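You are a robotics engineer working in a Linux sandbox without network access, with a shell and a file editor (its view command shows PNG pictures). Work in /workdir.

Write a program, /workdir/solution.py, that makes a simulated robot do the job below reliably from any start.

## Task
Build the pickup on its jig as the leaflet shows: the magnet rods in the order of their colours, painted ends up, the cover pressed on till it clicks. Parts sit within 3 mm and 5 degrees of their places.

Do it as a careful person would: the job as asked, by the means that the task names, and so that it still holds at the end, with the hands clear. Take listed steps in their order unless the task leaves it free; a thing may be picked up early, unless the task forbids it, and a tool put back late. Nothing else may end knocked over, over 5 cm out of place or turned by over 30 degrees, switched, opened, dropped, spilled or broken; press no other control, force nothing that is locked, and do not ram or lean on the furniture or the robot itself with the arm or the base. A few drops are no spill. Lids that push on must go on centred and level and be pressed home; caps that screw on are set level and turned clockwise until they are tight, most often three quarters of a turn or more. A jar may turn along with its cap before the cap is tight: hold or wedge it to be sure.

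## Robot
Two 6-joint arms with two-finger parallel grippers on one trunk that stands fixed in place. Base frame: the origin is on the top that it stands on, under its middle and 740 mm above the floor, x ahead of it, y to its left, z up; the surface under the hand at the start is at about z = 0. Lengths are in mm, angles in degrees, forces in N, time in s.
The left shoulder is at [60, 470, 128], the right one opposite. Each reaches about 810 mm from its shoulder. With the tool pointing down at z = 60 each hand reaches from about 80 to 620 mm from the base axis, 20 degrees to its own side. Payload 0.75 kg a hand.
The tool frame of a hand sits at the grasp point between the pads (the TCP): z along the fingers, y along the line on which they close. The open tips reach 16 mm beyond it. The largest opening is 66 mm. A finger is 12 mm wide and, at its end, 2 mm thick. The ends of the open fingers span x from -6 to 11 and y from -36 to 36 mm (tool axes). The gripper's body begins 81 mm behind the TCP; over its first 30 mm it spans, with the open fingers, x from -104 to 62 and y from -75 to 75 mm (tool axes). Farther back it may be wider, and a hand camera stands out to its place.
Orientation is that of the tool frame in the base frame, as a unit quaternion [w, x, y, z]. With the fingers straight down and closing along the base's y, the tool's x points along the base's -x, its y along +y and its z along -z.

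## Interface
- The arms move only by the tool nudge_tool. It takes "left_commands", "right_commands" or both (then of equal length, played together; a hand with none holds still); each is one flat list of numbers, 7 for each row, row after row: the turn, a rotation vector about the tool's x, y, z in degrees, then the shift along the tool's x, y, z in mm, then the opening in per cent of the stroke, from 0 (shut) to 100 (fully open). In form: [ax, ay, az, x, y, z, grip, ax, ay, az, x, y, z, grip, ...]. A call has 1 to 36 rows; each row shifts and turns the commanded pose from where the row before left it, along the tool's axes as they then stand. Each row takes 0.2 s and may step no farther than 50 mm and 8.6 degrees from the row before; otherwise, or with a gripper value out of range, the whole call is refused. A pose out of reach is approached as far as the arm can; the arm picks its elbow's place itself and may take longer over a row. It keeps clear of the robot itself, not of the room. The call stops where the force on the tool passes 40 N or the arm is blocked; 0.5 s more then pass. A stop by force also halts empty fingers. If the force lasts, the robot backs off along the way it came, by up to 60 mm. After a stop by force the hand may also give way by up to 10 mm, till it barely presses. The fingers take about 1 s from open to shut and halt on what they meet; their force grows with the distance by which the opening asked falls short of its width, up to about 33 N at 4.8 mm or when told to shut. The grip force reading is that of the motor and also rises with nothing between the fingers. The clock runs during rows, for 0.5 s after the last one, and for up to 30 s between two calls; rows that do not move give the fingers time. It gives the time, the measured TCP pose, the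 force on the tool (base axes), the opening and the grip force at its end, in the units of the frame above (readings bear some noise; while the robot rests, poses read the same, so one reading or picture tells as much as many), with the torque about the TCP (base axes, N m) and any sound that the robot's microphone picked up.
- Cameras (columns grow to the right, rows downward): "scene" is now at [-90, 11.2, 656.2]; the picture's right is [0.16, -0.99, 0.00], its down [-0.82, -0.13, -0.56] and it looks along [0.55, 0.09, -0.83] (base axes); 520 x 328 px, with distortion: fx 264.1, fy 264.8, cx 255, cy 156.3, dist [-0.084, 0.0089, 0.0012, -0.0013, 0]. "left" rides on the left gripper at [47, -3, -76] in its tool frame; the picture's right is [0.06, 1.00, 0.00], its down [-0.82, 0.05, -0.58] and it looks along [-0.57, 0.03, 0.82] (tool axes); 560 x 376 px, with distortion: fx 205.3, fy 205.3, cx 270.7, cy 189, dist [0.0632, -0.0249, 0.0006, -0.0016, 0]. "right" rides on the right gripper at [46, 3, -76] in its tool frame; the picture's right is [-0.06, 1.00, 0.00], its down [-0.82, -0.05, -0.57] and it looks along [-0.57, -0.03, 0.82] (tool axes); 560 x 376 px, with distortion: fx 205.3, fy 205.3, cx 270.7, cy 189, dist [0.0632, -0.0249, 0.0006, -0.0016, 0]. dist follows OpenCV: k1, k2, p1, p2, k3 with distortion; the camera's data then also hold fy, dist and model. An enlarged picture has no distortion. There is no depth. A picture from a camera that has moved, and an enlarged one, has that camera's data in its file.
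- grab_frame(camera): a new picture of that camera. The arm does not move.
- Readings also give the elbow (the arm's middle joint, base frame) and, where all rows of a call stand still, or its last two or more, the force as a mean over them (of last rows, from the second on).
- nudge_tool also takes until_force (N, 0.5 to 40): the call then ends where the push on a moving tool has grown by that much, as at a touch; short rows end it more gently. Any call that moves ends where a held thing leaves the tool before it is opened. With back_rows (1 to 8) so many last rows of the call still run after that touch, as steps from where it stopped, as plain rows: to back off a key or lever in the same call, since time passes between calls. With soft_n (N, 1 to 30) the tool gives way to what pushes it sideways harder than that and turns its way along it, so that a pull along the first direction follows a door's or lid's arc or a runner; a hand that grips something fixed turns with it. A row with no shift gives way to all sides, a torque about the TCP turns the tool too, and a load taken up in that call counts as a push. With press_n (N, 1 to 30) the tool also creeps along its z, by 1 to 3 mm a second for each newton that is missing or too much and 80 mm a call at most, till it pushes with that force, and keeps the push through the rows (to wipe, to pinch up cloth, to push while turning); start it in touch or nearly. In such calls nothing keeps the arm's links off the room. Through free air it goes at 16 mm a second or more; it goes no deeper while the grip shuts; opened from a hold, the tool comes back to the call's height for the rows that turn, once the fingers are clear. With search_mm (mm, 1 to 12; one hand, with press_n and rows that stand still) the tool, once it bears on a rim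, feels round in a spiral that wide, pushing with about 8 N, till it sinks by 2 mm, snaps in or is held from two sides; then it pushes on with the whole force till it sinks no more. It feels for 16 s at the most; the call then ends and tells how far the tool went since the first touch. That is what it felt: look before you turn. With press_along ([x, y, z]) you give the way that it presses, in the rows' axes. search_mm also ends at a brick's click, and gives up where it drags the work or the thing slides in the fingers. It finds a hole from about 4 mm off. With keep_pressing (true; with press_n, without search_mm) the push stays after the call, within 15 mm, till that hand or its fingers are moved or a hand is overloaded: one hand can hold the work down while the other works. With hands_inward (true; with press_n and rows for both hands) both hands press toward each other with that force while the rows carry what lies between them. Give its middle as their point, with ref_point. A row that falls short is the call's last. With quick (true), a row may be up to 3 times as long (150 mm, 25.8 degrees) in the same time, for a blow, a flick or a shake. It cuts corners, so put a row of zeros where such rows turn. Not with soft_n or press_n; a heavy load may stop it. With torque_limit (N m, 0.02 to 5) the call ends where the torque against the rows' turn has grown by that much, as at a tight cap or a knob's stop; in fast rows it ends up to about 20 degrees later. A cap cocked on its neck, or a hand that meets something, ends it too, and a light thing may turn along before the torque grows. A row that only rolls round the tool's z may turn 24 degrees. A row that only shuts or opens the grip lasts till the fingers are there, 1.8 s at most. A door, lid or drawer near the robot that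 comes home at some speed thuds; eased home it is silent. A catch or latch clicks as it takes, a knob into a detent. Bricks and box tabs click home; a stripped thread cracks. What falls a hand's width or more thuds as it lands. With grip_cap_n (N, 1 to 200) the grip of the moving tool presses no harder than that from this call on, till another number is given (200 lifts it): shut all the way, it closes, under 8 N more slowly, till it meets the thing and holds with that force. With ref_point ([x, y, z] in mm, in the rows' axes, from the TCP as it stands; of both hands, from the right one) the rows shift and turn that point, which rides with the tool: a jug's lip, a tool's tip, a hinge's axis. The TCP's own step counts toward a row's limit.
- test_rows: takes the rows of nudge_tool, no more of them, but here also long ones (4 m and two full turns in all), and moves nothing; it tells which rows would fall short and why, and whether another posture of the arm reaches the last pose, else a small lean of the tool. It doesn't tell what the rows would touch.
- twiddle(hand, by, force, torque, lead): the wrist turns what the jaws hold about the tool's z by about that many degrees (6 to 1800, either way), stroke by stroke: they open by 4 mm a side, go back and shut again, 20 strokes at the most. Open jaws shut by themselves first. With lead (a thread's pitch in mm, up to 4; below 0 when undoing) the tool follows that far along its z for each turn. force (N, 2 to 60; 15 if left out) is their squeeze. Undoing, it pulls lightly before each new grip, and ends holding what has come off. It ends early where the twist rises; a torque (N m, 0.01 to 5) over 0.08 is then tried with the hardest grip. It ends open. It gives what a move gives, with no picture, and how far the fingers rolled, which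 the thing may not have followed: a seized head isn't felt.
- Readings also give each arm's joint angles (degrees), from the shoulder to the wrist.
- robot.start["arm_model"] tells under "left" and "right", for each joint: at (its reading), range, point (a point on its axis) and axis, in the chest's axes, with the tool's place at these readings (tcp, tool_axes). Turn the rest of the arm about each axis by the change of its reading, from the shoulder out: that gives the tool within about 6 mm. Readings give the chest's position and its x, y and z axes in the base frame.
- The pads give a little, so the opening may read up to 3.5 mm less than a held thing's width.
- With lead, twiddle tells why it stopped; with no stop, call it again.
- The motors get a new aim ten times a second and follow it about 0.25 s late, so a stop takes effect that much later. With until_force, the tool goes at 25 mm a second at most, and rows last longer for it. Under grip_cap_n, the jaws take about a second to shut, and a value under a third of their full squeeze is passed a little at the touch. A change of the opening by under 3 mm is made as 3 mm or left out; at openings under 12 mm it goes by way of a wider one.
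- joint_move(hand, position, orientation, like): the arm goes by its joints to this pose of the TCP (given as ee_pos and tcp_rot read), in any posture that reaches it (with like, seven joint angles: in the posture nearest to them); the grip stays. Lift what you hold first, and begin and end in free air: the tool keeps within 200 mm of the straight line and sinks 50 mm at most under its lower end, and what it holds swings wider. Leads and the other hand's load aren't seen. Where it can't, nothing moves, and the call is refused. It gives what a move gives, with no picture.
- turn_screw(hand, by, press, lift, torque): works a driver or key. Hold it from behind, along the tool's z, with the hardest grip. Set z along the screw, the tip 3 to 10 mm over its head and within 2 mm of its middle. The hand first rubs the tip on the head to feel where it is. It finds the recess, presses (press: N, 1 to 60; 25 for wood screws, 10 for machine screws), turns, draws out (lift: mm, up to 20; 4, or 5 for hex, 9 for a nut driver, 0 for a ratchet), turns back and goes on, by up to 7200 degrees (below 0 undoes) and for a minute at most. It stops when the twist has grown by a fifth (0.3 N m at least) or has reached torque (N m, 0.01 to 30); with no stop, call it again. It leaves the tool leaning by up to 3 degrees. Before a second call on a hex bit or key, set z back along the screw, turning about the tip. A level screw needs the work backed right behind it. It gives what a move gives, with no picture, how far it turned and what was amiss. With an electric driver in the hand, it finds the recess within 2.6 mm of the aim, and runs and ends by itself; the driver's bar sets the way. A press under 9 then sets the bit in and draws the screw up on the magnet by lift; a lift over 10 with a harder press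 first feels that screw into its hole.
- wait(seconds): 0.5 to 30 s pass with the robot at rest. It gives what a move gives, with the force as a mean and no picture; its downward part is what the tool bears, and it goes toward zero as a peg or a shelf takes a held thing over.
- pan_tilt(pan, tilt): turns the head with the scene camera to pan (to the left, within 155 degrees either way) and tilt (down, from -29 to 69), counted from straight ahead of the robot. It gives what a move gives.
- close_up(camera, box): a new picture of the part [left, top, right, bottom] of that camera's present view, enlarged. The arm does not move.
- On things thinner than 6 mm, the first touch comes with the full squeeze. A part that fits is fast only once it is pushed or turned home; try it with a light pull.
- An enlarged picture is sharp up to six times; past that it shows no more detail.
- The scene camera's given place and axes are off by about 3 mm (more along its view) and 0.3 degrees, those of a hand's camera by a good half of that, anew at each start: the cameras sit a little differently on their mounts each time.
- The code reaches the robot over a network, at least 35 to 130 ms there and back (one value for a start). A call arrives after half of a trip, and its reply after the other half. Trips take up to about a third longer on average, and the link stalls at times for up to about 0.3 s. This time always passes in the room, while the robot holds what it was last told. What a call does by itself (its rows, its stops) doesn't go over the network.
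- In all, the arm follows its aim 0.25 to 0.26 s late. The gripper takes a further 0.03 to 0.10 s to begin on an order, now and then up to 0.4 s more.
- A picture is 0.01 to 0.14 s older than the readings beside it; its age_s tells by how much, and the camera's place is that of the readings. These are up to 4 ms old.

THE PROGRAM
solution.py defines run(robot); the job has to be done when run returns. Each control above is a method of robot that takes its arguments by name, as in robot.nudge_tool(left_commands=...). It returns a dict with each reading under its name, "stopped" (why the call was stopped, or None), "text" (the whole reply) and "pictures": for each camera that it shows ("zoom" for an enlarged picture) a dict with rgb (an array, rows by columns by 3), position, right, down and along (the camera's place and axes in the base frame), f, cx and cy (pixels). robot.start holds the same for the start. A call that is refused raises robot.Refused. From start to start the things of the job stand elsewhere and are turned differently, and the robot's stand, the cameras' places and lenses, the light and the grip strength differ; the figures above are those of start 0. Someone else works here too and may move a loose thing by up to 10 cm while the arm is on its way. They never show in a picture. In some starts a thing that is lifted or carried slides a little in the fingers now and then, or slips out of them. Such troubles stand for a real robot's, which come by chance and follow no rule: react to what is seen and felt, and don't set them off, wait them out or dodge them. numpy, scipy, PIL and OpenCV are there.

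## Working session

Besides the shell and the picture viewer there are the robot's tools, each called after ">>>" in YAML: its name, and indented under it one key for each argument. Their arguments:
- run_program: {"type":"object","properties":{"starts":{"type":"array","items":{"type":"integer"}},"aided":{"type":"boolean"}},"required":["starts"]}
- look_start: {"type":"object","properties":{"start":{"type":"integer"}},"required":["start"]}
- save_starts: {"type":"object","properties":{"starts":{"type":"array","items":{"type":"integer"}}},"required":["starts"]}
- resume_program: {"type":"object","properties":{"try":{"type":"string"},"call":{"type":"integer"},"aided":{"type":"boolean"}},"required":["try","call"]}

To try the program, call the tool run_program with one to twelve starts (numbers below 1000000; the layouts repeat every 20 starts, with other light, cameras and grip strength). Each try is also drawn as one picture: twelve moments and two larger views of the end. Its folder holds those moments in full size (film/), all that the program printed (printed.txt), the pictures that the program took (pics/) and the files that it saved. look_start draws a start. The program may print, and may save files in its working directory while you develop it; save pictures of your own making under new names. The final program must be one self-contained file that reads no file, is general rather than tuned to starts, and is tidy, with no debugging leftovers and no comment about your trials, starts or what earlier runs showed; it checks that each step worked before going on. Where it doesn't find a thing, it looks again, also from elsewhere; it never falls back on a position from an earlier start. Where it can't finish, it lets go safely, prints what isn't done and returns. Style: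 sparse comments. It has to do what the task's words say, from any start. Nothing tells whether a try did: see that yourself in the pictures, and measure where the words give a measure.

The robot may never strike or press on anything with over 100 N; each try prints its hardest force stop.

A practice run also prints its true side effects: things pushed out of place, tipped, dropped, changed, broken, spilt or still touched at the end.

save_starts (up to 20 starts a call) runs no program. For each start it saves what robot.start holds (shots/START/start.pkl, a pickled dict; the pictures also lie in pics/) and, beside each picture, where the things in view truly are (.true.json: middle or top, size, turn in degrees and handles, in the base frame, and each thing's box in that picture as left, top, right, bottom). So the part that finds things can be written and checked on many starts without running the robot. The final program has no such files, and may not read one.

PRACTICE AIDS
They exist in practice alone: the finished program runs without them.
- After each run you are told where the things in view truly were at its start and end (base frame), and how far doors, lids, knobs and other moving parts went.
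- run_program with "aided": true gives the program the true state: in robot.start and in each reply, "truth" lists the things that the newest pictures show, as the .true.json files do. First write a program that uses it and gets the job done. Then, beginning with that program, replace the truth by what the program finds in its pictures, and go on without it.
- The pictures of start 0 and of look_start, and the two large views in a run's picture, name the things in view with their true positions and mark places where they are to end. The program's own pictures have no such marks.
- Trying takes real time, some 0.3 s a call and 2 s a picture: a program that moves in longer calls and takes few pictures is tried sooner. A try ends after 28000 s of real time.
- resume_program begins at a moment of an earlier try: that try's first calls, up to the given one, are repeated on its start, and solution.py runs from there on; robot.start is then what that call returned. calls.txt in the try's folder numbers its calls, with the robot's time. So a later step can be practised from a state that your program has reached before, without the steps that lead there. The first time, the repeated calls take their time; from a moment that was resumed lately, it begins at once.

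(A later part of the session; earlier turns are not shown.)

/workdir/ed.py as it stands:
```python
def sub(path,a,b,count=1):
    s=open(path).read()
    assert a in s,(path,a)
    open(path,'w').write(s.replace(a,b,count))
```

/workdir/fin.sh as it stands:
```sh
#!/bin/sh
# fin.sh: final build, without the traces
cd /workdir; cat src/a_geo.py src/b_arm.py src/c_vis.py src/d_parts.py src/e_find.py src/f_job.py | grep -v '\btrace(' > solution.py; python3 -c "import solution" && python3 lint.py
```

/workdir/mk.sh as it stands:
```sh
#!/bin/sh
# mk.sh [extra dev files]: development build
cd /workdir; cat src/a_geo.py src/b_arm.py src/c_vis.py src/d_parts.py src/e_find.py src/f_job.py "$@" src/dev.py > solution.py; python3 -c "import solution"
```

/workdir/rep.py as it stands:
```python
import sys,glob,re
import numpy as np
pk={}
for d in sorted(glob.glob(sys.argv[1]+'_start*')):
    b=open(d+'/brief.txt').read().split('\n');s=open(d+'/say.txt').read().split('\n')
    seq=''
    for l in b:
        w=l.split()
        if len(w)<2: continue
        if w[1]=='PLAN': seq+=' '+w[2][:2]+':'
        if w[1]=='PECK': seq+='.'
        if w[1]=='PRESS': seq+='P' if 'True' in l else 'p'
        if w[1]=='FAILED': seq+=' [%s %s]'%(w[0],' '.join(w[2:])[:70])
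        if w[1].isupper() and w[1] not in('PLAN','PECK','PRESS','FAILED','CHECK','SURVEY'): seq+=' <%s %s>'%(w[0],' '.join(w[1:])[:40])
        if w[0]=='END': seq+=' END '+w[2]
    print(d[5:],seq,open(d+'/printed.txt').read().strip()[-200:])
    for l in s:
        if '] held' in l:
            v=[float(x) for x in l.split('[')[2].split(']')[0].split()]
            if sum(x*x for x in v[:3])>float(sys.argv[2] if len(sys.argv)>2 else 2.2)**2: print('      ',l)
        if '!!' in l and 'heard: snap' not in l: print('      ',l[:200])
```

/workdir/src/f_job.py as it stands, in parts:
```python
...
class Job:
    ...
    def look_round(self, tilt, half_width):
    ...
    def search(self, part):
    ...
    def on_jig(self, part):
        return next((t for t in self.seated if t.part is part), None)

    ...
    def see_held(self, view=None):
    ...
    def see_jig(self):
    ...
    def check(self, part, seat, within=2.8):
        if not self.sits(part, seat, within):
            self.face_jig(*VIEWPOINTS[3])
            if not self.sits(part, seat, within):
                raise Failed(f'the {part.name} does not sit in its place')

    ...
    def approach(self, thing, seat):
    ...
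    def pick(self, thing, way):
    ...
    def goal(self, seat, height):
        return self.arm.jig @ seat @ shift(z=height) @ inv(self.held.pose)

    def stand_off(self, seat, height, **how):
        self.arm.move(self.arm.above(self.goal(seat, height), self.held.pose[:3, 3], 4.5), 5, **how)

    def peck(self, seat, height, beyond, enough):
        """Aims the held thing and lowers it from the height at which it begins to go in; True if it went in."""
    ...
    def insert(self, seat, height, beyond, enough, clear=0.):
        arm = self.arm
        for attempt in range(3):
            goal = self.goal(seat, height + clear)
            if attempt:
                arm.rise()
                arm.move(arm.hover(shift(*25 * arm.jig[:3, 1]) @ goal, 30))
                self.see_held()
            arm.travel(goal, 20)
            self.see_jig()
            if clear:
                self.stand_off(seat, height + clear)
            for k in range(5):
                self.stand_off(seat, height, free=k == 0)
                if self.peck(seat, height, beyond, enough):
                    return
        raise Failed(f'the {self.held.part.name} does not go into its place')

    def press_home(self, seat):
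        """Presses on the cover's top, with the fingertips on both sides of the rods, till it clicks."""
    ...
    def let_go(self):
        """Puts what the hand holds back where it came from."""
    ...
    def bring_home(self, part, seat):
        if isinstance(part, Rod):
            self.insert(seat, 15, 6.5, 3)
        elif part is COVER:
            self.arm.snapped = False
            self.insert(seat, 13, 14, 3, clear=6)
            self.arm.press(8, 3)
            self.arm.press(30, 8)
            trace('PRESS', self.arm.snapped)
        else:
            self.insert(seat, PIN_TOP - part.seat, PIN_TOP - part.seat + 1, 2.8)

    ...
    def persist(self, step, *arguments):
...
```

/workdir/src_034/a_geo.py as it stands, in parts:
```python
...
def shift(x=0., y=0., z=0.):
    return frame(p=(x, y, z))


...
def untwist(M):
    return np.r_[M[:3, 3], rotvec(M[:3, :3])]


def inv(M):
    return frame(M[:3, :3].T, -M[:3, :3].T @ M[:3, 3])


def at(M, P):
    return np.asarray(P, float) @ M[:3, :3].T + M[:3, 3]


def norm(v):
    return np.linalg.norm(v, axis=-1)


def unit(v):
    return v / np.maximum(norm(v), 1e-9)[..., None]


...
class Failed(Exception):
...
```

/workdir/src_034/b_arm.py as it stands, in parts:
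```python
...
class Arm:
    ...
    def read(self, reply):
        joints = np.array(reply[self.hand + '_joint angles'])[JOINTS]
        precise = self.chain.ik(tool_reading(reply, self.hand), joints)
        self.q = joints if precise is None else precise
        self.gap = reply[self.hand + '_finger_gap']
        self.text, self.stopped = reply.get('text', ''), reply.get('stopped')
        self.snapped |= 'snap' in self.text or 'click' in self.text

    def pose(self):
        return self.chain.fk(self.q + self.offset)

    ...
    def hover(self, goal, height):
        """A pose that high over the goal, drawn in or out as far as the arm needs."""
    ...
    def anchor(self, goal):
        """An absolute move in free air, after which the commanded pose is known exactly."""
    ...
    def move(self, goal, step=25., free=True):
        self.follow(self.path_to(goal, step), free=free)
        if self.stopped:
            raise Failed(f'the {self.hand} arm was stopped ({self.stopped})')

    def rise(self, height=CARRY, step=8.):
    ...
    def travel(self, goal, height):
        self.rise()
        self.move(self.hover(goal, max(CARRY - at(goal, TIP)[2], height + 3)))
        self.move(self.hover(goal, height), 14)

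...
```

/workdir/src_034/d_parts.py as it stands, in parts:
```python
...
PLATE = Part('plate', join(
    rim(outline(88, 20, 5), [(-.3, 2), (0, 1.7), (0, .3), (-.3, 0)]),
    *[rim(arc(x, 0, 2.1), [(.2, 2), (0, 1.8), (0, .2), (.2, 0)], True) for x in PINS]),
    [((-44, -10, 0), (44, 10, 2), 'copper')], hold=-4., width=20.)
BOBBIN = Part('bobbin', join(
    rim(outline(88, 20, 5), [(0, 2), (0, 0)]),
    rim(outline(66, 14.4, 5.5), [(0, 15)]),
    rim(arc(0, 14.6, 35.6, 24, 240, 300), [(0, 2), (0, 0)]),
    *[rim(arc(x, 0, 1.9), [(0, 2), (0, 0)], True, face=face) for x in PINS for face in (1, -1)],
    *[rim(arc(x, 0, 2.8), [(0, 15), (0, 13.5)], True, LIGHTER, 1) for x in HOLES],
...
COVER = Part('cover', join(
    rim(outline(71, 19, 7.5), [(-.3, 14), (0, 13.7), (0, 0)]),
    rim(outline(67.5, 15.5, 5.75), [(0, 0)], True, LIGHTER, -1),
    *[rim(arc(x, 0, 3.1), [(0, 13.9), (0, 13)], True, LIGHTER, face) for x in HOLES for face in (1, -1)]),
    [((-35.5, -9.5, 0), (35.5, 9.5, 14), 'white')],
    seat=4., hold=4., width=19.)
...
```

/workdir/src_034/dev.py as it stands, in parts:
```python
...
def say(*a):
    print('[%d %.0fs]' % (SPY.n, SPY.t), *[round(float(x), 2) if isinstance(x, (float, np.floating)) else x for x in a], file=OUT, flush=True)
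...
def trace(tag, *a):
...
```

```bash
cd /workdir && cat > src/x_bias.py <<'E'

# dev: the cover's first lowering at several aims
def bias_build(self):
    for arm in self.arms:
        arm.anchor(arm.rest)
    for arm in self.arms[::-1]:
        self.persist(self.engage, arm)
    for part in PLATE, BOBBIN:
        self.persist(self.fit_part, part, shift(0, 0, part.seat))
    seat0, ways = shift(0, 0, COVER.seat), []
    def get(part):
        thing = ([t for t in self.loose if t.part is COVER] or self.search(COVER))[0]
        way = self.approach(thing, seat0)
        self.pick(thing, way)
        ways.append((way, self.held.pose.copy()))
    for bias in [0, .5, 1., 1.5] * 4:
        if self.held is None:
            self.persist(get, COVER)
        way, pose0 = ways[-1]
        arm = self.arm
        seat = shift(*bias * unit(at(inv(arm.jig), [*arm.base, 0])[:2])) @ way.seat
        arm.travel(self.goal(seat, 19), 20)
        self.see_jig()
        self.stand_off(seat, 19)
        self.stand_off(seat, 13)
        ok = self.peck(seat, 13, 14, 3)
        trace('BIAS', bias, ok, arm.hand, arm.snapped)
        if arm.snapped:
            return
        arm.rise()
        arm.move(arm.hover(shift(*40 * arm.jig[:3, 1]) @ self.goal(seat, 19), 45))
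        self.see_held()
        if norm(untwist(inv(pose0) @ self.held.pose)[3:]) > 6:
            self.let_go()
            self.look_round(56, 350)
    self.let_go()
Job.build = bias_build
Job.missing = lambda self: []
E
./mk.sh src/x_bias.py && echo ok
```

```text
ok
```

>>> run_program:
  starts: [779,133,134,426,2043,11074]
  aided: true

```text
start 779: the program ran to its end; ended at 520 s after 397 calls; force stops 0; side effects: none; picture: runs/036_start779/film.png
truly, at the start (base frame, mm): copper base plate middle [130.0, 160.0, 19.0], turned -90.0 degrees; wound bobbin middle [261.0, 46.0, 17.0], turned -89.0 degrees; short magnet rod middle [241.0, -127.0, 18.0], turned 51.0 degrees; medium magnet rod middle [155.0, 96.0, 19.0], turned 36.0 degrees; long magnet rod middle [140.0, -226.0, 20.0], turned -90.0 degrees; white pickup cover middle [256.0, -63.0, 16.0], turned 66.0 degrees; pickup leaflet middle [454.0, 27.0, 133.0], turned -88.0 degrees; brown parts board middle [195.0, -10.0, 9.0], turned -90.0 degrees; pickup jig middle [175.0, -10.0, 26.0], turned -90.0 degrees
truly, at the end (base frame, mm): copper base plate middle [175.0, -10.0, 36.0], turned -90.0 degrees; wound bobbin middle [170.0, -10.0, 45.0], turned -90.0 degrees; short magnet rod middle [241.0, -127.0, 18.0], turned 51.0 degrees; medium magnet rod middle [155.0, 96.0, 19.0], turned 36.0 degrees; long magnet rod middle [140.0, -226.0, 20.0], turned -90.0 degrees; long magnet rod middle [200.0, -130.0, 20.0], turned -90.0 degrees; short magnet rod middle [97.0, 1.0, 18.0], turned -47.0 degrees; white pickup cover middle [304.0, -117.0, 16.0], turned 82.0 degrees; pickup leaflet middle [454.0, 27.0, 133.0], turned -88.0 degrees; brown parts board middle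 [195.0, -10.0, 9.0], turned -90.0 degrees; pickup jig middle [175.0, -10.0, 26.0], turned -90.0 degrees

start 133: the program ran to its end; ended at 539 s after 419 calls; force stops 0; side effects: none; picture: runs/036_start133/film.png
truly, at the start (base frame, mm): copper base plate middle [130.0, 160.0, 19.0], turned -90.0 degrees; wound bobbin middle [195.0, 160.0, 17.0], turned -90.0 degrees; short magnet rod middle [295.0, -44.0, 18.0], turned -101.0 degrees; long magnet rod middle [140.0, -226.0, 20.0], turned -90.0 degrees; long magnet rod middle [200.0, -130.0, 20.0], turned -90.0 degrees; white pickup cover middle [289.0, 111.0, 16.0], turned -60.0 degrees; pickup leaflet middle [452.0, -131.0, 133.0], turned -91.0 degrees; pickup jig middle [175.0, -10.0, 26.0], turned -90.0 degrees; brown parts board middle [195.0, -10.0, 9.0], turned -90.0 degrees
truly, at the end (base frame, mm): copper base plate middle [175.0, -9.0, 36.0], turned -90.0 degrees; wound bobbin middle [170.0, -9.0, 45.0], turned -90.0 degrees; short magnet rod middle [295.0, -44.0, 18.0], turned -101.0 degrees; medium magnet rod middle [82.0, -119.0, 19.0], turned -101.0 degrees; long magnet rod middle [140.0, -226.0, 20.0], turned -90.0 degrees; long magnet rod middle [200.0, -130.0, 20.0], turned -90.0 degrees; short magnet rod middle [100.0, 98.0, 18.0], turned 156.0 degrees; white pickup cover middle [293.0, 106.0, 16.0], turned -58.0 degrees; pickup leaflet middle [452.0, -131.0, 133.0], turned -91.0 degrees; brown parts board middle [195.0, -10.0, 9.0], turned -90.0 degrees; pickup jig middle [175.0, -9.0, 26.0], turned -90.0 degrees

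start 134: the program ran to its end; ended at 603 s after 421 calls; force stops 0; side effects: none; picture: runs/036_start134/film.png
truly, at the start (base frame, mm): copper base plate middle [130.0, 210.0, 19.0], turned -90.0 degrees; wound bobbin middle [270.0, 179.0, 17.0], turned -50.0 degrees; short magnet rod middle [227.0, -44.0, 18.0], turned -29.0 degrees; medium magnet rod middle [283.0, -193.0, 19.0], turned -109.0 degrees; long magnet rod middle [200.0, -80.0, 20.0], turned -90.0 degrees; short magnet rod middle [335.0, -245.0, 9.0], turned 108.0 degrees; white pickup cover middle [281.0, -12.0, 16.0], turned -14.0 degrees; pickup leaflet middle [463.0, 70.0, 133.0], turned -89.0 degrees; brown parts board middle [195.0, 40.0, 9.0], turned -90.0 degrees; pickup jig middle [175.0, 40.0, 26.0], turned -90.0 degrees
truly, at the end (base frame, mm): copper base plate middle [175.0, 40.0, 36.0], turned -90.0 degrees; wound bobbin middle [169.0, 40.0, 45.0], turned -90.0 degrees; short magnet rod middle [227.0, -44.0, 18.0], turned -29.0 degrees; medium magnet rod middle [283.0, -193.0, 19.0], turned -109.0 degrees; long magnet rod middle [140.0, -176.0, 20.0], turned -90.0 degrees; long magnet rod middle [200.0, -80.0, 20.0], turned -90.0 degrees; short magnet rod middle [335.0, -245.0, 9.0], turned 108.0 degrees; white pickup cover middle [283.0, -11.0, 16.0], turned -15.0 degrees; pickup leaflet middle [463.0, 70.0, 133.0], turned -89.0 degrees; pickup jig middle [175.0, 40.0, 26.0], turned -90.0 degrees; brown parts board middle [195.0, 40.0, 9.0], turned -90.0 degrees

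start 426: the program ran to its end; ended at 558 s after 390 calls; force stops 0; side effects: none; picture: runs/036_start426/film.png
truly, at the start (base frame, mm): copper base plate middle [230.0, 210.0, 19.0], turned -90.0 degrees; wound bobbin middle [371.0, 111.0, 17.0], turned 125.0 degrees; medium magnet rod middle [199.0, -118.0, 19.0], turned -86.0 degrees; long magnet rod middle [240.0, -176.0, 20.0], turned -90.0 degrees; long magnet rod middle [300.0, -80.0, 20.0], turned -90.0 degrees; short magnet rod middle [181.0, -21.0, 18.0], turned 100.0 degrees; medium magnet rod middle [334.0, -200.0, 19.0], turned -108.0 degrees; white pickup cover middle [376.0, 246.0, 16.0], turned 100.0 degrees; pickup jig middle [275.0, 40.0, 26.0], turned -90.0 degrees; brown parts board middle [295.0, 40.0, 9.0], turned -90.0 degrees; pickup leaflet middle [551.0, 29.0, 133.0], turned -92.0 degrees
truly, at the end (base frame, mm): copper base plate middle [274.0, 40.0, 36.0], turned 90.0 degrees; wound bobbin middle [269.0, 40.0, 45.0], turned -90.0 degrees; medium magnet rod middle [199.0, -118.0, 19.0], turned -86.0 degrees; long magnet rod middle [240.0, -176.0, 20.0], turned -90.0 degrees; long magnet rod middle [300.0, -80.0, 20.0], turned -90.0 degrees; short magnet rod middle [181.0, -21.0, 18.0], turned 100.0 degrees; medium magnet rod middle [334.0, -200.0, 19.0], turned -108.0 degrees; white pickup cover middle [380.0, 243.0, 16.0], turned 101.0 degrees; pickup jig middle [275.0, 40.0, 26.0], turned -90.0 degrees; brown parts board middle [295.0, 40.0, 9.0], turned -90.0 degrees; pickup leaflet middle [551.0, 29.0, 133.0], turned -92.0 degrees

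start 2043: the program ran to its end; ended at 564 s after 424 calls; force stops 0; side effects: none; picture: runs/036_start2043/film.png
truly, at the start (base frame, mm): copper base plate middle [130.0, 210.0, 19.0], turned -90.0 degrees; wound bobbin middle [274.0, 241.0, 17.0], turned -172.0 degrees; short magnet rod middle [255.0, -151.0, 18.0], turned -19.0 degrees; long magnet rod middle [200.0, -80.0, 20.0], turned -90.0 degrees; white pickup cover middle [296.0, 160.0, 16.0], turned -132.0 degrees; pickup leaflet middle [454.0, 102.0, 133.0], turned -89.0 degrees; pickup jig middle [175.0, 40.0, 26.0], turned -90.0 degrees; brown parts board middle [195.0, 40.0, 9.0], turned -90.0 degrees
truly, at the end (base frame, mm): copper base plate middle [175.0, 41.0, 36.0], turned -90.0 degrees; wound bobbin middle [169.0, 41.0, 45.0], turned -90.0 degrees; short magnet rod middle [255.0, -151.0, 18.0], turned -19.0 degrees; medium magnet rod middle [76.0, -86.0, 19.0], turned -71.0 degrees; long magnet rod middle [140.0, -176.0, 20.0], turned -90.0 degrees; long magnet rod middle [200.0, -80.0, 20.0], turned -90.0 degrees; short magnet rod middle [180.0, -130.0, 18.0], turned 99.0 degrees; white pickup cover middle [296.0, 149.0, 16.0], turned -132.0 degrees; pickup leaflet middle [454.0, 102.0, 133.0], turned -89.0 degrees; pickup jig middle [175.0, 41.0, 26.0], turned -90.0 degrees; brown parts board middle [195.0, 40.0, 9.0], turned -90.0 degrees

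start 11074: the program ran to its end; ended at 576 s after 420 calls; force stops 0; side effects: none; picture: runs/036_start11074/film.png
truly, at the start (base frame, mm): copper base plate middle [130.0, 210.0, 19.0], turned -90.0 degrees; wound bobbin middle [270.0, 179.0, 17.0], turned -50.0 degrees; short magnet rod middle [227.0, -44.0, 18.0], turned -29.0 degrees; medium magnet rod middle [283.0, -193.0, 19.0], turned -109.0 degrees; short magnet rod middle [335.0, -245.0, 9.0], turned 108.0 degrees; white pickup cover middle [281.0, -12.0, 16.0], turned -14.0 degrees; pickup leaflet middle [463.0, 70.0, 133.0], turned -89.0 degrees; brown parts board middle [195.0, 40.0, 9.0], turned -90.0 degrees; pickup jig middle [175.0, 40.0, 26.0], turned -90.0 degrees
truly, at the end (base frame, mm): copper base plate middle [175.0, 39.0, 36.0], turned -90.0 degrees; wound bobbin middle [170.0, 39.0, 45.0], turned -90.0 degrees; short magnet rod middle [227.0, -44.0, 18.0], turned -29.0 degrees; medium magnet rod middle [283.0, -193.0, 19.0], turned -109.0 degrees; long magnet rod middle [140.0, -176.0, 20.0], turned -90.0 degrees; long magnet rod middle [200.0, -80.0, 20.0], turned -90.0 degrees; short magnet rod middle [335.0, -245.0, 9.0], turned 108.0 degrees; white pickup cover middle [286.0, -14.0, 16.0], turned -15.0 degrees; pickup leaflet middle [463.0, 70.0, 133.0], turned -89.0 degrees; pickup jig middle [175.0, 40.0, 26.0], turned -90.0 degrees; brown parts board middle [195.0, 40.0, 9.0], turned -90.0 degrees
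```

```bash
cd /workdir && cat > bs.py <<'E'
import glob,sys,re,collections,numpy as np
np.set_printoptions(precision=1,suppress=True,linewidth=200)
T=collections.defaultdict(list)
for d in sorted(glob.glob(f'runs/{sys.argv[1]}_start*')):
    last=None;s=''
    for l in open(d+'/say.txt'):
        if 'PECK cover' in l: last=np.array(l.split('[')[2].split(']')[0].split(),float)
        if 'BIAS' in l:
            w=l.split();b=float(w[3]);ok=w[4]=='True';T[b].append((ok,last));s+=' '*(b==0)+'.x'[not ok];hand=w[5]
        if 'FAILED' in l or 'thud' in l: s+='['+l.strip()[-40:]+']'
    print(d,hand,s,open(d+'/printed.txt').read()[-100:])
for b,v in sorted(T.items()):
    print(b,sum(o for o,_ in v),'/',len(v),'mean good',np.mean([e for o,e in v if o],0))
    for o,e in v:
        if not o or abs(e[4])>3: print('     ',o,e)
E
python3 bs.py 036
```

```text
runs/036_start11074 right  .... x... x..x .... 
runs/036_start133 left  .... .... x... .xx. 
runs/036_start134 right  .... .... x.x. .... 
runs/036_start2043 left  .... .... .x.. x... 
runs/036_start426 left [s] FAILED the bobbin is not where it was] x... .xx. .... xx.. 
runs/036_start779 right [8s] FAILED the cover is not where it was] ...x .... x..x xx.. 
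0.0 15 / 24 mean good [  0.6   0.2 -10.4   0.   -1.7  -0. ]
      False [-1.3  0.4 -5.6  0.4 -8.3 -0. ]
      False [-1.3  0.5 -2.5  0.  -3.9  0.1]
      True [ 0.8  0.  -8.4 -0.2 -5.9 -0.1]
      False [-0.9  0.4 -4.5  0.2 -6.5 -0.2]
      False [-1.6 -0.1 -5.5 -0.3 -8.6 -0.1]
      False [ -0.6  -0.   -6.2   0.  -10.1  -0.2]
      False [-1.4 -0.6 -0.6 -0.4 -0.8  0.5]
      False [-0.9  0.  -5.   0.6 -8.2 -0. ]
      False [-1.3  0.7  0.  -0.2  0.3 -0.3]
      False [ 0.2 -0.2 -4.8 -0.  -6.8 -0.3]
0.5 19 / 24 mean good [  0.    0.1 -10.5  -0.1  -1.6   0. ]
      True [-0.6 -0.6 -8.6 -0.6 -6.1 -0.3]
      False [-2.4 -0.2 -2.5  0.3 -3.9 -0. ]
      False [-1.3  0.2 -6.2 -0.1 -9.8  0.3]
      False [-1.3  0.4 -0.1  0.1 -0.1 -0.1]
      False [-1.7  0.1 -3.8  0.2 -6.5  0.2]
      False [-2.7  0.  -4.9  0.3 -7.6  0.3]
1.0 21 / 24 mean good [ -0.2   0.  -10.7   0.1  -1.3   0.1]
      False [-2.4  0.3  0.5  0.3 -0.  -0.1]
      False [-0.4 -0.1 -3.1 -0.5  5.4  0.2]
      False [-0.9 -0.2  0.  -0.2  0.1 -0. ]
1.5 21 / 24 mean good [ -0.7  -0.  -10.5   0.1  -1.1   0. ]
      False [-3.4  1.1  0.2  0.6  0.2  0.2]
      False [-2.4  1.   0.   0.2  0.2  0.2]
      False [-1.   1.1 -0.2 -0.2  0.2  0.1]
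```

```bash
cd /workdir && python3 - <<'E'
from ed import sub
p='src/f_job.py'
sub(p,"""                if self.peck(seat, height, beyond, enough):
                    return
""","""                if self.peck(seat, height, beyond, enough):
                    return
                if abs(self.goal(seat, 0)[2, 0]) > np.sin(np.radians(33)):
                    raise Failed(f'the {self.held.part.name} has turned too far in the hand')
""")
sub(p,"""            self.arm.snapped = False
            self.insert(seat, 13, 14, 3, clear=6)
""","""            self.arm.snapped = False
            inward = unit(at(inv(self.arm.jig), [*self.arm.base, 0])[:2])   # a hand that bears on a rim slides outward
            self.insert(shift(*1.2 * inward) @ seat, 13, 14, 3, clear=6)
""")
E
cat > src/x_piv.py <<'E'

# dev: the cover is aimed wrongly till it has been put back once
def piv_build(self):
    for arm in self.arms:
        arm.anchor(arm.rest)
    for arm in self.arms[::-1]:
        self.persist(self.engage, arm)
    insert = Job.insert
    def wrong(s, seat, *a, **k):
        if s.held.part is COVER and not any('far' in w for w in why):
            seat = shift(*-2.2 * unit(at(inv(s.arm.jig), [*s.arm.base, 0])[:2])) @ seat
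        try:
            return insert(s, seat, *a, **k)
        except Failed as f:
            why.append(str(f)); raise
    why = []
    Job.insert = wrong
    for part in PLATE, BOBBIN, COVER:
        self.persist(self.fit_part, part, shift(0, 0, part.seat))
    self.check(COVER, self.on_jig(COVER).pose)
Job.build = piv_build
Job.missing = lambda self: []
E
./mk.sh src/x_piv.py && echo ok
```

```text
ok
```

>>> run_program:
  starts: [779,133,426,147]
  aided: true

```text
start 779: the program ran to its end; ended at 346 s after 250 calls; force stops 0; side effects: none; picture: runs/037_start779/film.png
truly, at the start (base frame, mm): copper base plate middle [130.0, 160.0, 19.0], turned -90.0 degrees; wound bobbin middle [261.0, 46.0, 17.0], turned -89.0 degrees; short magnet rod middle [241.0, -127.0, 18.0], turned 51.0 degrees; medium magnet rod middle [155.0, 96.0, 19.0], turned 36.0 degrees; long magnet rod middle [140.0, -226.0, 20.0], turned -90.0 degrees; white pickup cover middle [256.0, -63.0, 16.0], turned 66.0 degrees; pickup leaflet middle [454.0, 27.0, 133.0], turned -88.0 degrees; brown parts board middle [195.0, -10.0, 9.0], turned -90.0 degrees; pickup jig middle [175.0, -10.0, 26.0], turned -90.0 degrees
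truly, at the end (base frame, mm): copper base plate middle [175.0, -10.0, 36.0], turned -90.0 degrees; wound bobbin middle [170.0, -10.0, 45.0], turned -90.0 degrees; short magnet rod middle [241.0, -127.0, 18.0], turned 51.0 degrees; medium magnet rod middle [155.0, 96.0, 19.0], turned 36.0 degrees; long magnet rod middle [140.0, -226.0, 20.0], turned -90.0 degrees; long magnet rod middle [200.0, -130.0, 20.0], turned -90.0 degrees; short magnet rod middle [97.0, 1.0, 18.0], turned -47.0 degrees; white pickup cover middle [175.0, -10.0, 47.0], turned 90.0 degrees; pickup leaflet middle [454.0, 27.0, 133.0], turned -88.0 degrees; brown parts board middle [195.0, -10.0, 9.0], turned -90.0 degrees; pickup jig middle [175.0, -10.0, 26.0], turned -90.0 degrees

start 133: the program ran to its end; ended at 147 s after 114 calls; force stops 0; side effects: none; picture: runs/037_start133/film.png
truly, at the start (base frame, mm): copper base plate middle [130.0, 160.0, 19.0], turned -90.0 degrees; wound bobbin middle [195.0, 160.0, 17.0], turned -90.0 degrees; short magnet rod middle [295.0, -44.0, 18.0], turned -101.0 degrees; long magnet rod middle [140.0, -226.0, 20.0], turned -90.0 degrees; long magnet rod middle [200.0, -130.0, 20.0], turned -90.0 degrees; white pickup cover middle [289.0, 111.0, 16.0], turned -60.0 degrees; pickup leaflet middle [452.0, -131.0, 133.0], turned -91.0 degrees; pickup jig middle [175.0, -10.0, 26.0], turned -90.0 degrees; brown parts board middle [195.0, -10.0, 9.0], turned -90.0 degrees
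truly, at the end (base frame, mm): copper base plate middle [175.0, -11.0, 36.0], turned -90.0 degrees; wound bobbin middle [170.0, -11.0, 45.0], turned -90.0 degrees; short magnet rod middle [295.0, -44.0, 18.0], turned -101.0 degrees; medium magnet rod middle [82.0, -119.0, 19.0], turned -101.0 degrees; long magnet rod middle [140.0, -226.0, 20.0], turned -90.0 degrees; long magnet rod middle [200.0, -130.0, 20.0], turned -90.0 degrees; short magnet rod middle [100.0, 98.0, 18.0], turned 156.0 degrees; white pickup cover middle [175.0, -11.0, 47.0], turned -90.0 degrees; pickup leaflet middle [452.0, -131.0, 133.0], turned -91.0 degrees; pickup jig middle [175.0, -11.0, 26.0], turned -90.0 degrees; brown parts board middle [195.0, -10.0, 9.0], turned -90.0 degrees

start 426: the program ran to its end; ended at 182 s after 129 calls; force stops 0; side effects: none; picture: runs/037_start426/film.png
truly, at the start (base frame, mm): copper base plate middle [230.0, 210.0, 19.0], turned -90.0 degrees; wound bobbin middle [371.0, 111.0, 17.0], turned 125.0 degrees; medium magnet rod middle [199.0, -118.0, 19.0], turned -86.0 degrees; long magnet rod middle [240.0, -176.0, 20.0], turned -90.0 degrees; long magnet rod middle [300.0, -80.0, 20.0], turned -90.0 degrees; short magnet rod middle [181.0, -21.0, 18.0], turned 100.0 degrees; medium magnet rod middle [334.0, -200.0, 19.0], turned -108.0 degrees; white pickup cover middle [376.0, 246.0, 16.0], turned 100.0 degrees; pickup jig middle [275.0, 40.0, 26.0], turned -90.0 degrees; brown parts board middle [295.0, 40.0, 9.0], turned -90.0 degrees; pickup leaflet middle [551.0, 29.0, 133.0], turned -92.0 degrees
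truly, at the end (base frame, mm): copper base plate middle [275.0, 39.0, 36.0], turned 90.0 degrees; wound bobbin middle [271.0, 39.0, 45.0], turned -90.0 degrees; medium magnet rod middle [199.0, -118.0, 19.0], turned -86.0 degrees; long magnet rod middle [240.0, -176.0, 20.0], turned -90.0 degrees; long magnet rod middle [300.0, -80.0, 20.0], turned -90.0 degrees; short magnet rod middle [181.0, -21.0, 18.0], turned 100.0 degrees; medium magnet rod middle [334.0, -200.0, 19.0], turned -108.0 degrees; white pickup cover middle [276.0, 39.0, 47.0], turned -90.0 degrees; pickup jig middle [275.0, 39.0, 26.0], turned -90.0 degrees; brown parts board middle [295.0, 40.0, 9.0], turned -90.0 degrees; pickup leaflet middle [551.0, 29.0, 133.0], turned -92.0 degrees

start 147: the program ran to its end; ended at 205 s after 141 calls; force stops 1, the hardest at 40 N; side effects: none; picture: runs/037_start147/film.png
truly, at the start (base frame, mm): copper base plate middle [130.0, 210.0, 19.0], turned -90.0 degrees; wound bobbin middle [315.0, 6.0, 17.0], turned -61.0 degrees; short magnet rod middle [278.0, 177.0, 18.0], turned 151.0 degrees; white pickup cover middle [332.0, 258.0, 14.0], turned -106.0 degrees
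truly, at the end (base frame, mm): copper base plate middle [175.0, 39.0, 36.0], turned -90.0 degrees; wound bobbin middle [170.0, 39.0, 45.0], turned -90.0 degrees; short magnet rod middle [278.0, 177.0, 18.0], turned 151.0 degrees; medium magnet rod middle [113.0, 23.0, 19.0], turned -95.0 degrees; long magnet rod middle [140.0, -176.0, 20.0], turned -90.0 degrees; long magnet rod middle [200.0, -80.0, 20.0], turned -90.0 degrees; short magnet rod middle [85.0, 13.0, 18.0], turned 119.0 degrees; medium magnet rod middle [138.0, -203.0, 19.0], turned 99.0 degrees; white pickup cover middle [175.0, 39.0, 47.0], turned 90.0 degrees; pickup leaflet middle [460.0, 40.0, 133.0], turned -90.0 degrees; pickup jig middle [175.0, 40.0, 26.0], turned -90.0 degrees; brown parts board middle [195.0, 40.0, 9.0], turned -90.0 degrees
```

```bash
cd /workdir && python3 rep.py runs/037 | grep -v "stops so far" | cut -c1-420; awk '/PLAN cover/{f=1} f' runs/037_start779/brief.txt | cut -c1-110 | grep -v SURVEY
```

```text
037_start133  pl:. bo:. co:.P END 147.0 
037_start147  pl:. bo:. co: <96 FALLEN [328.2 257.2 13.3] 24:0.63 24:0.6> <96 REPLAN 23.9 13.5 [17.9 11.9 1.9]>...P END 204.9 
       [121 176s] held cover [ 1.58 -0.04  2.01  0.41 -7.09  0.04] 0.65
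037_start426  pl:. bo:. co:...P END 181.7 
037_start779  pl:. bo: <68 FALLEN [285. 32.8 53.2] 53:0.00 0:0.00 6> [68 the bobbin is not where it was] bo:. co:........ <195 LOST? <run_path>.Failed: the cover has t> [195 the cover has turned too far in the hand] <195 PUTBACK cover> co:.P END 345.9 
       [137 192s] held cover [ 1.18 -0.09  2.13 -0.23 -4.61 -0.06] 0.64
       [179 250s] held cover [  2.09  -0.01   0.83  -0.19 -10.11   0.04] 0.65
114 PLAN cover [259.4 -59.2   9. ] 0.0 5.1 right [-0. 12.  0.]
137 PECK cover [-0.4 -0.7 -3.2 -0.9 -5.2 -0.2]
144 PECK cover [-2.9  1.3  0.2 -0.1  0.1 -0. ]
152 PECK cover [-1.  -0.2 -3.8  0.1 -6.5  0.2]
159 PECK cover [-1.4  0.6  0.3 -0.2  0.  -0.2]
167 PECK cover [-3.3  1.5  0.3 -0.3  0.  -0.3]
179 PECK cover [ -0.1  -0.7  -5.8  -1.2 -10.4  -0.1]
187 PECK cover [-3.1  1.3  0.5  1.   0.2  0. ]
195 PECK cover [-2.7  0.9  0.6 -0.7 -0.3 -0.7]
195 LOST? <run_path>.Failed: the cover has turned too far in the hand
195 FAILED the cover has turned too far in the hand
195 PUTBACK cover
219 PLAN cover [257.6 -62.2   9. ] 0.0 7.0 left [-0. 12.  0.]
240 PECK cover [ -0.3   0.1 -10.8   0.2  -1.5   0.2]
242 PRESS True
248 CHECK cover 1.2 0.8 0.8
END 250 345.9
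```

```bash
cd /workdir && cp -r src src_038; ./fin.sh && wc -l solution.py && md5sum solution.py && diff good_034_final.py solution.py; awk 'length>120' solution.py; cp solution.py good_038_final.py
```

```text
1398 solution.py
5f5f3111268db4d62a74309145511631  solution.py
1292a1293,1294
>                 if abs(self.goal(seat, 0)[2, 0]) > np.sin(np.radians(33)):
>                     raise Failed(f'the {self.held.part.name} has turned too far in the hand')
1333c1335,1336
<             self.insert(seat, 13, 14, 3, clear=6)
---
>             inward = unit(at(inv(self.arm.jig), [*self.arm.base, 0])[:2])   # a hand that bears on a rim slides outward
>             self.insert(shift(*1.2 * inward) @ seat, 13, 14, 3, clear=6)
```

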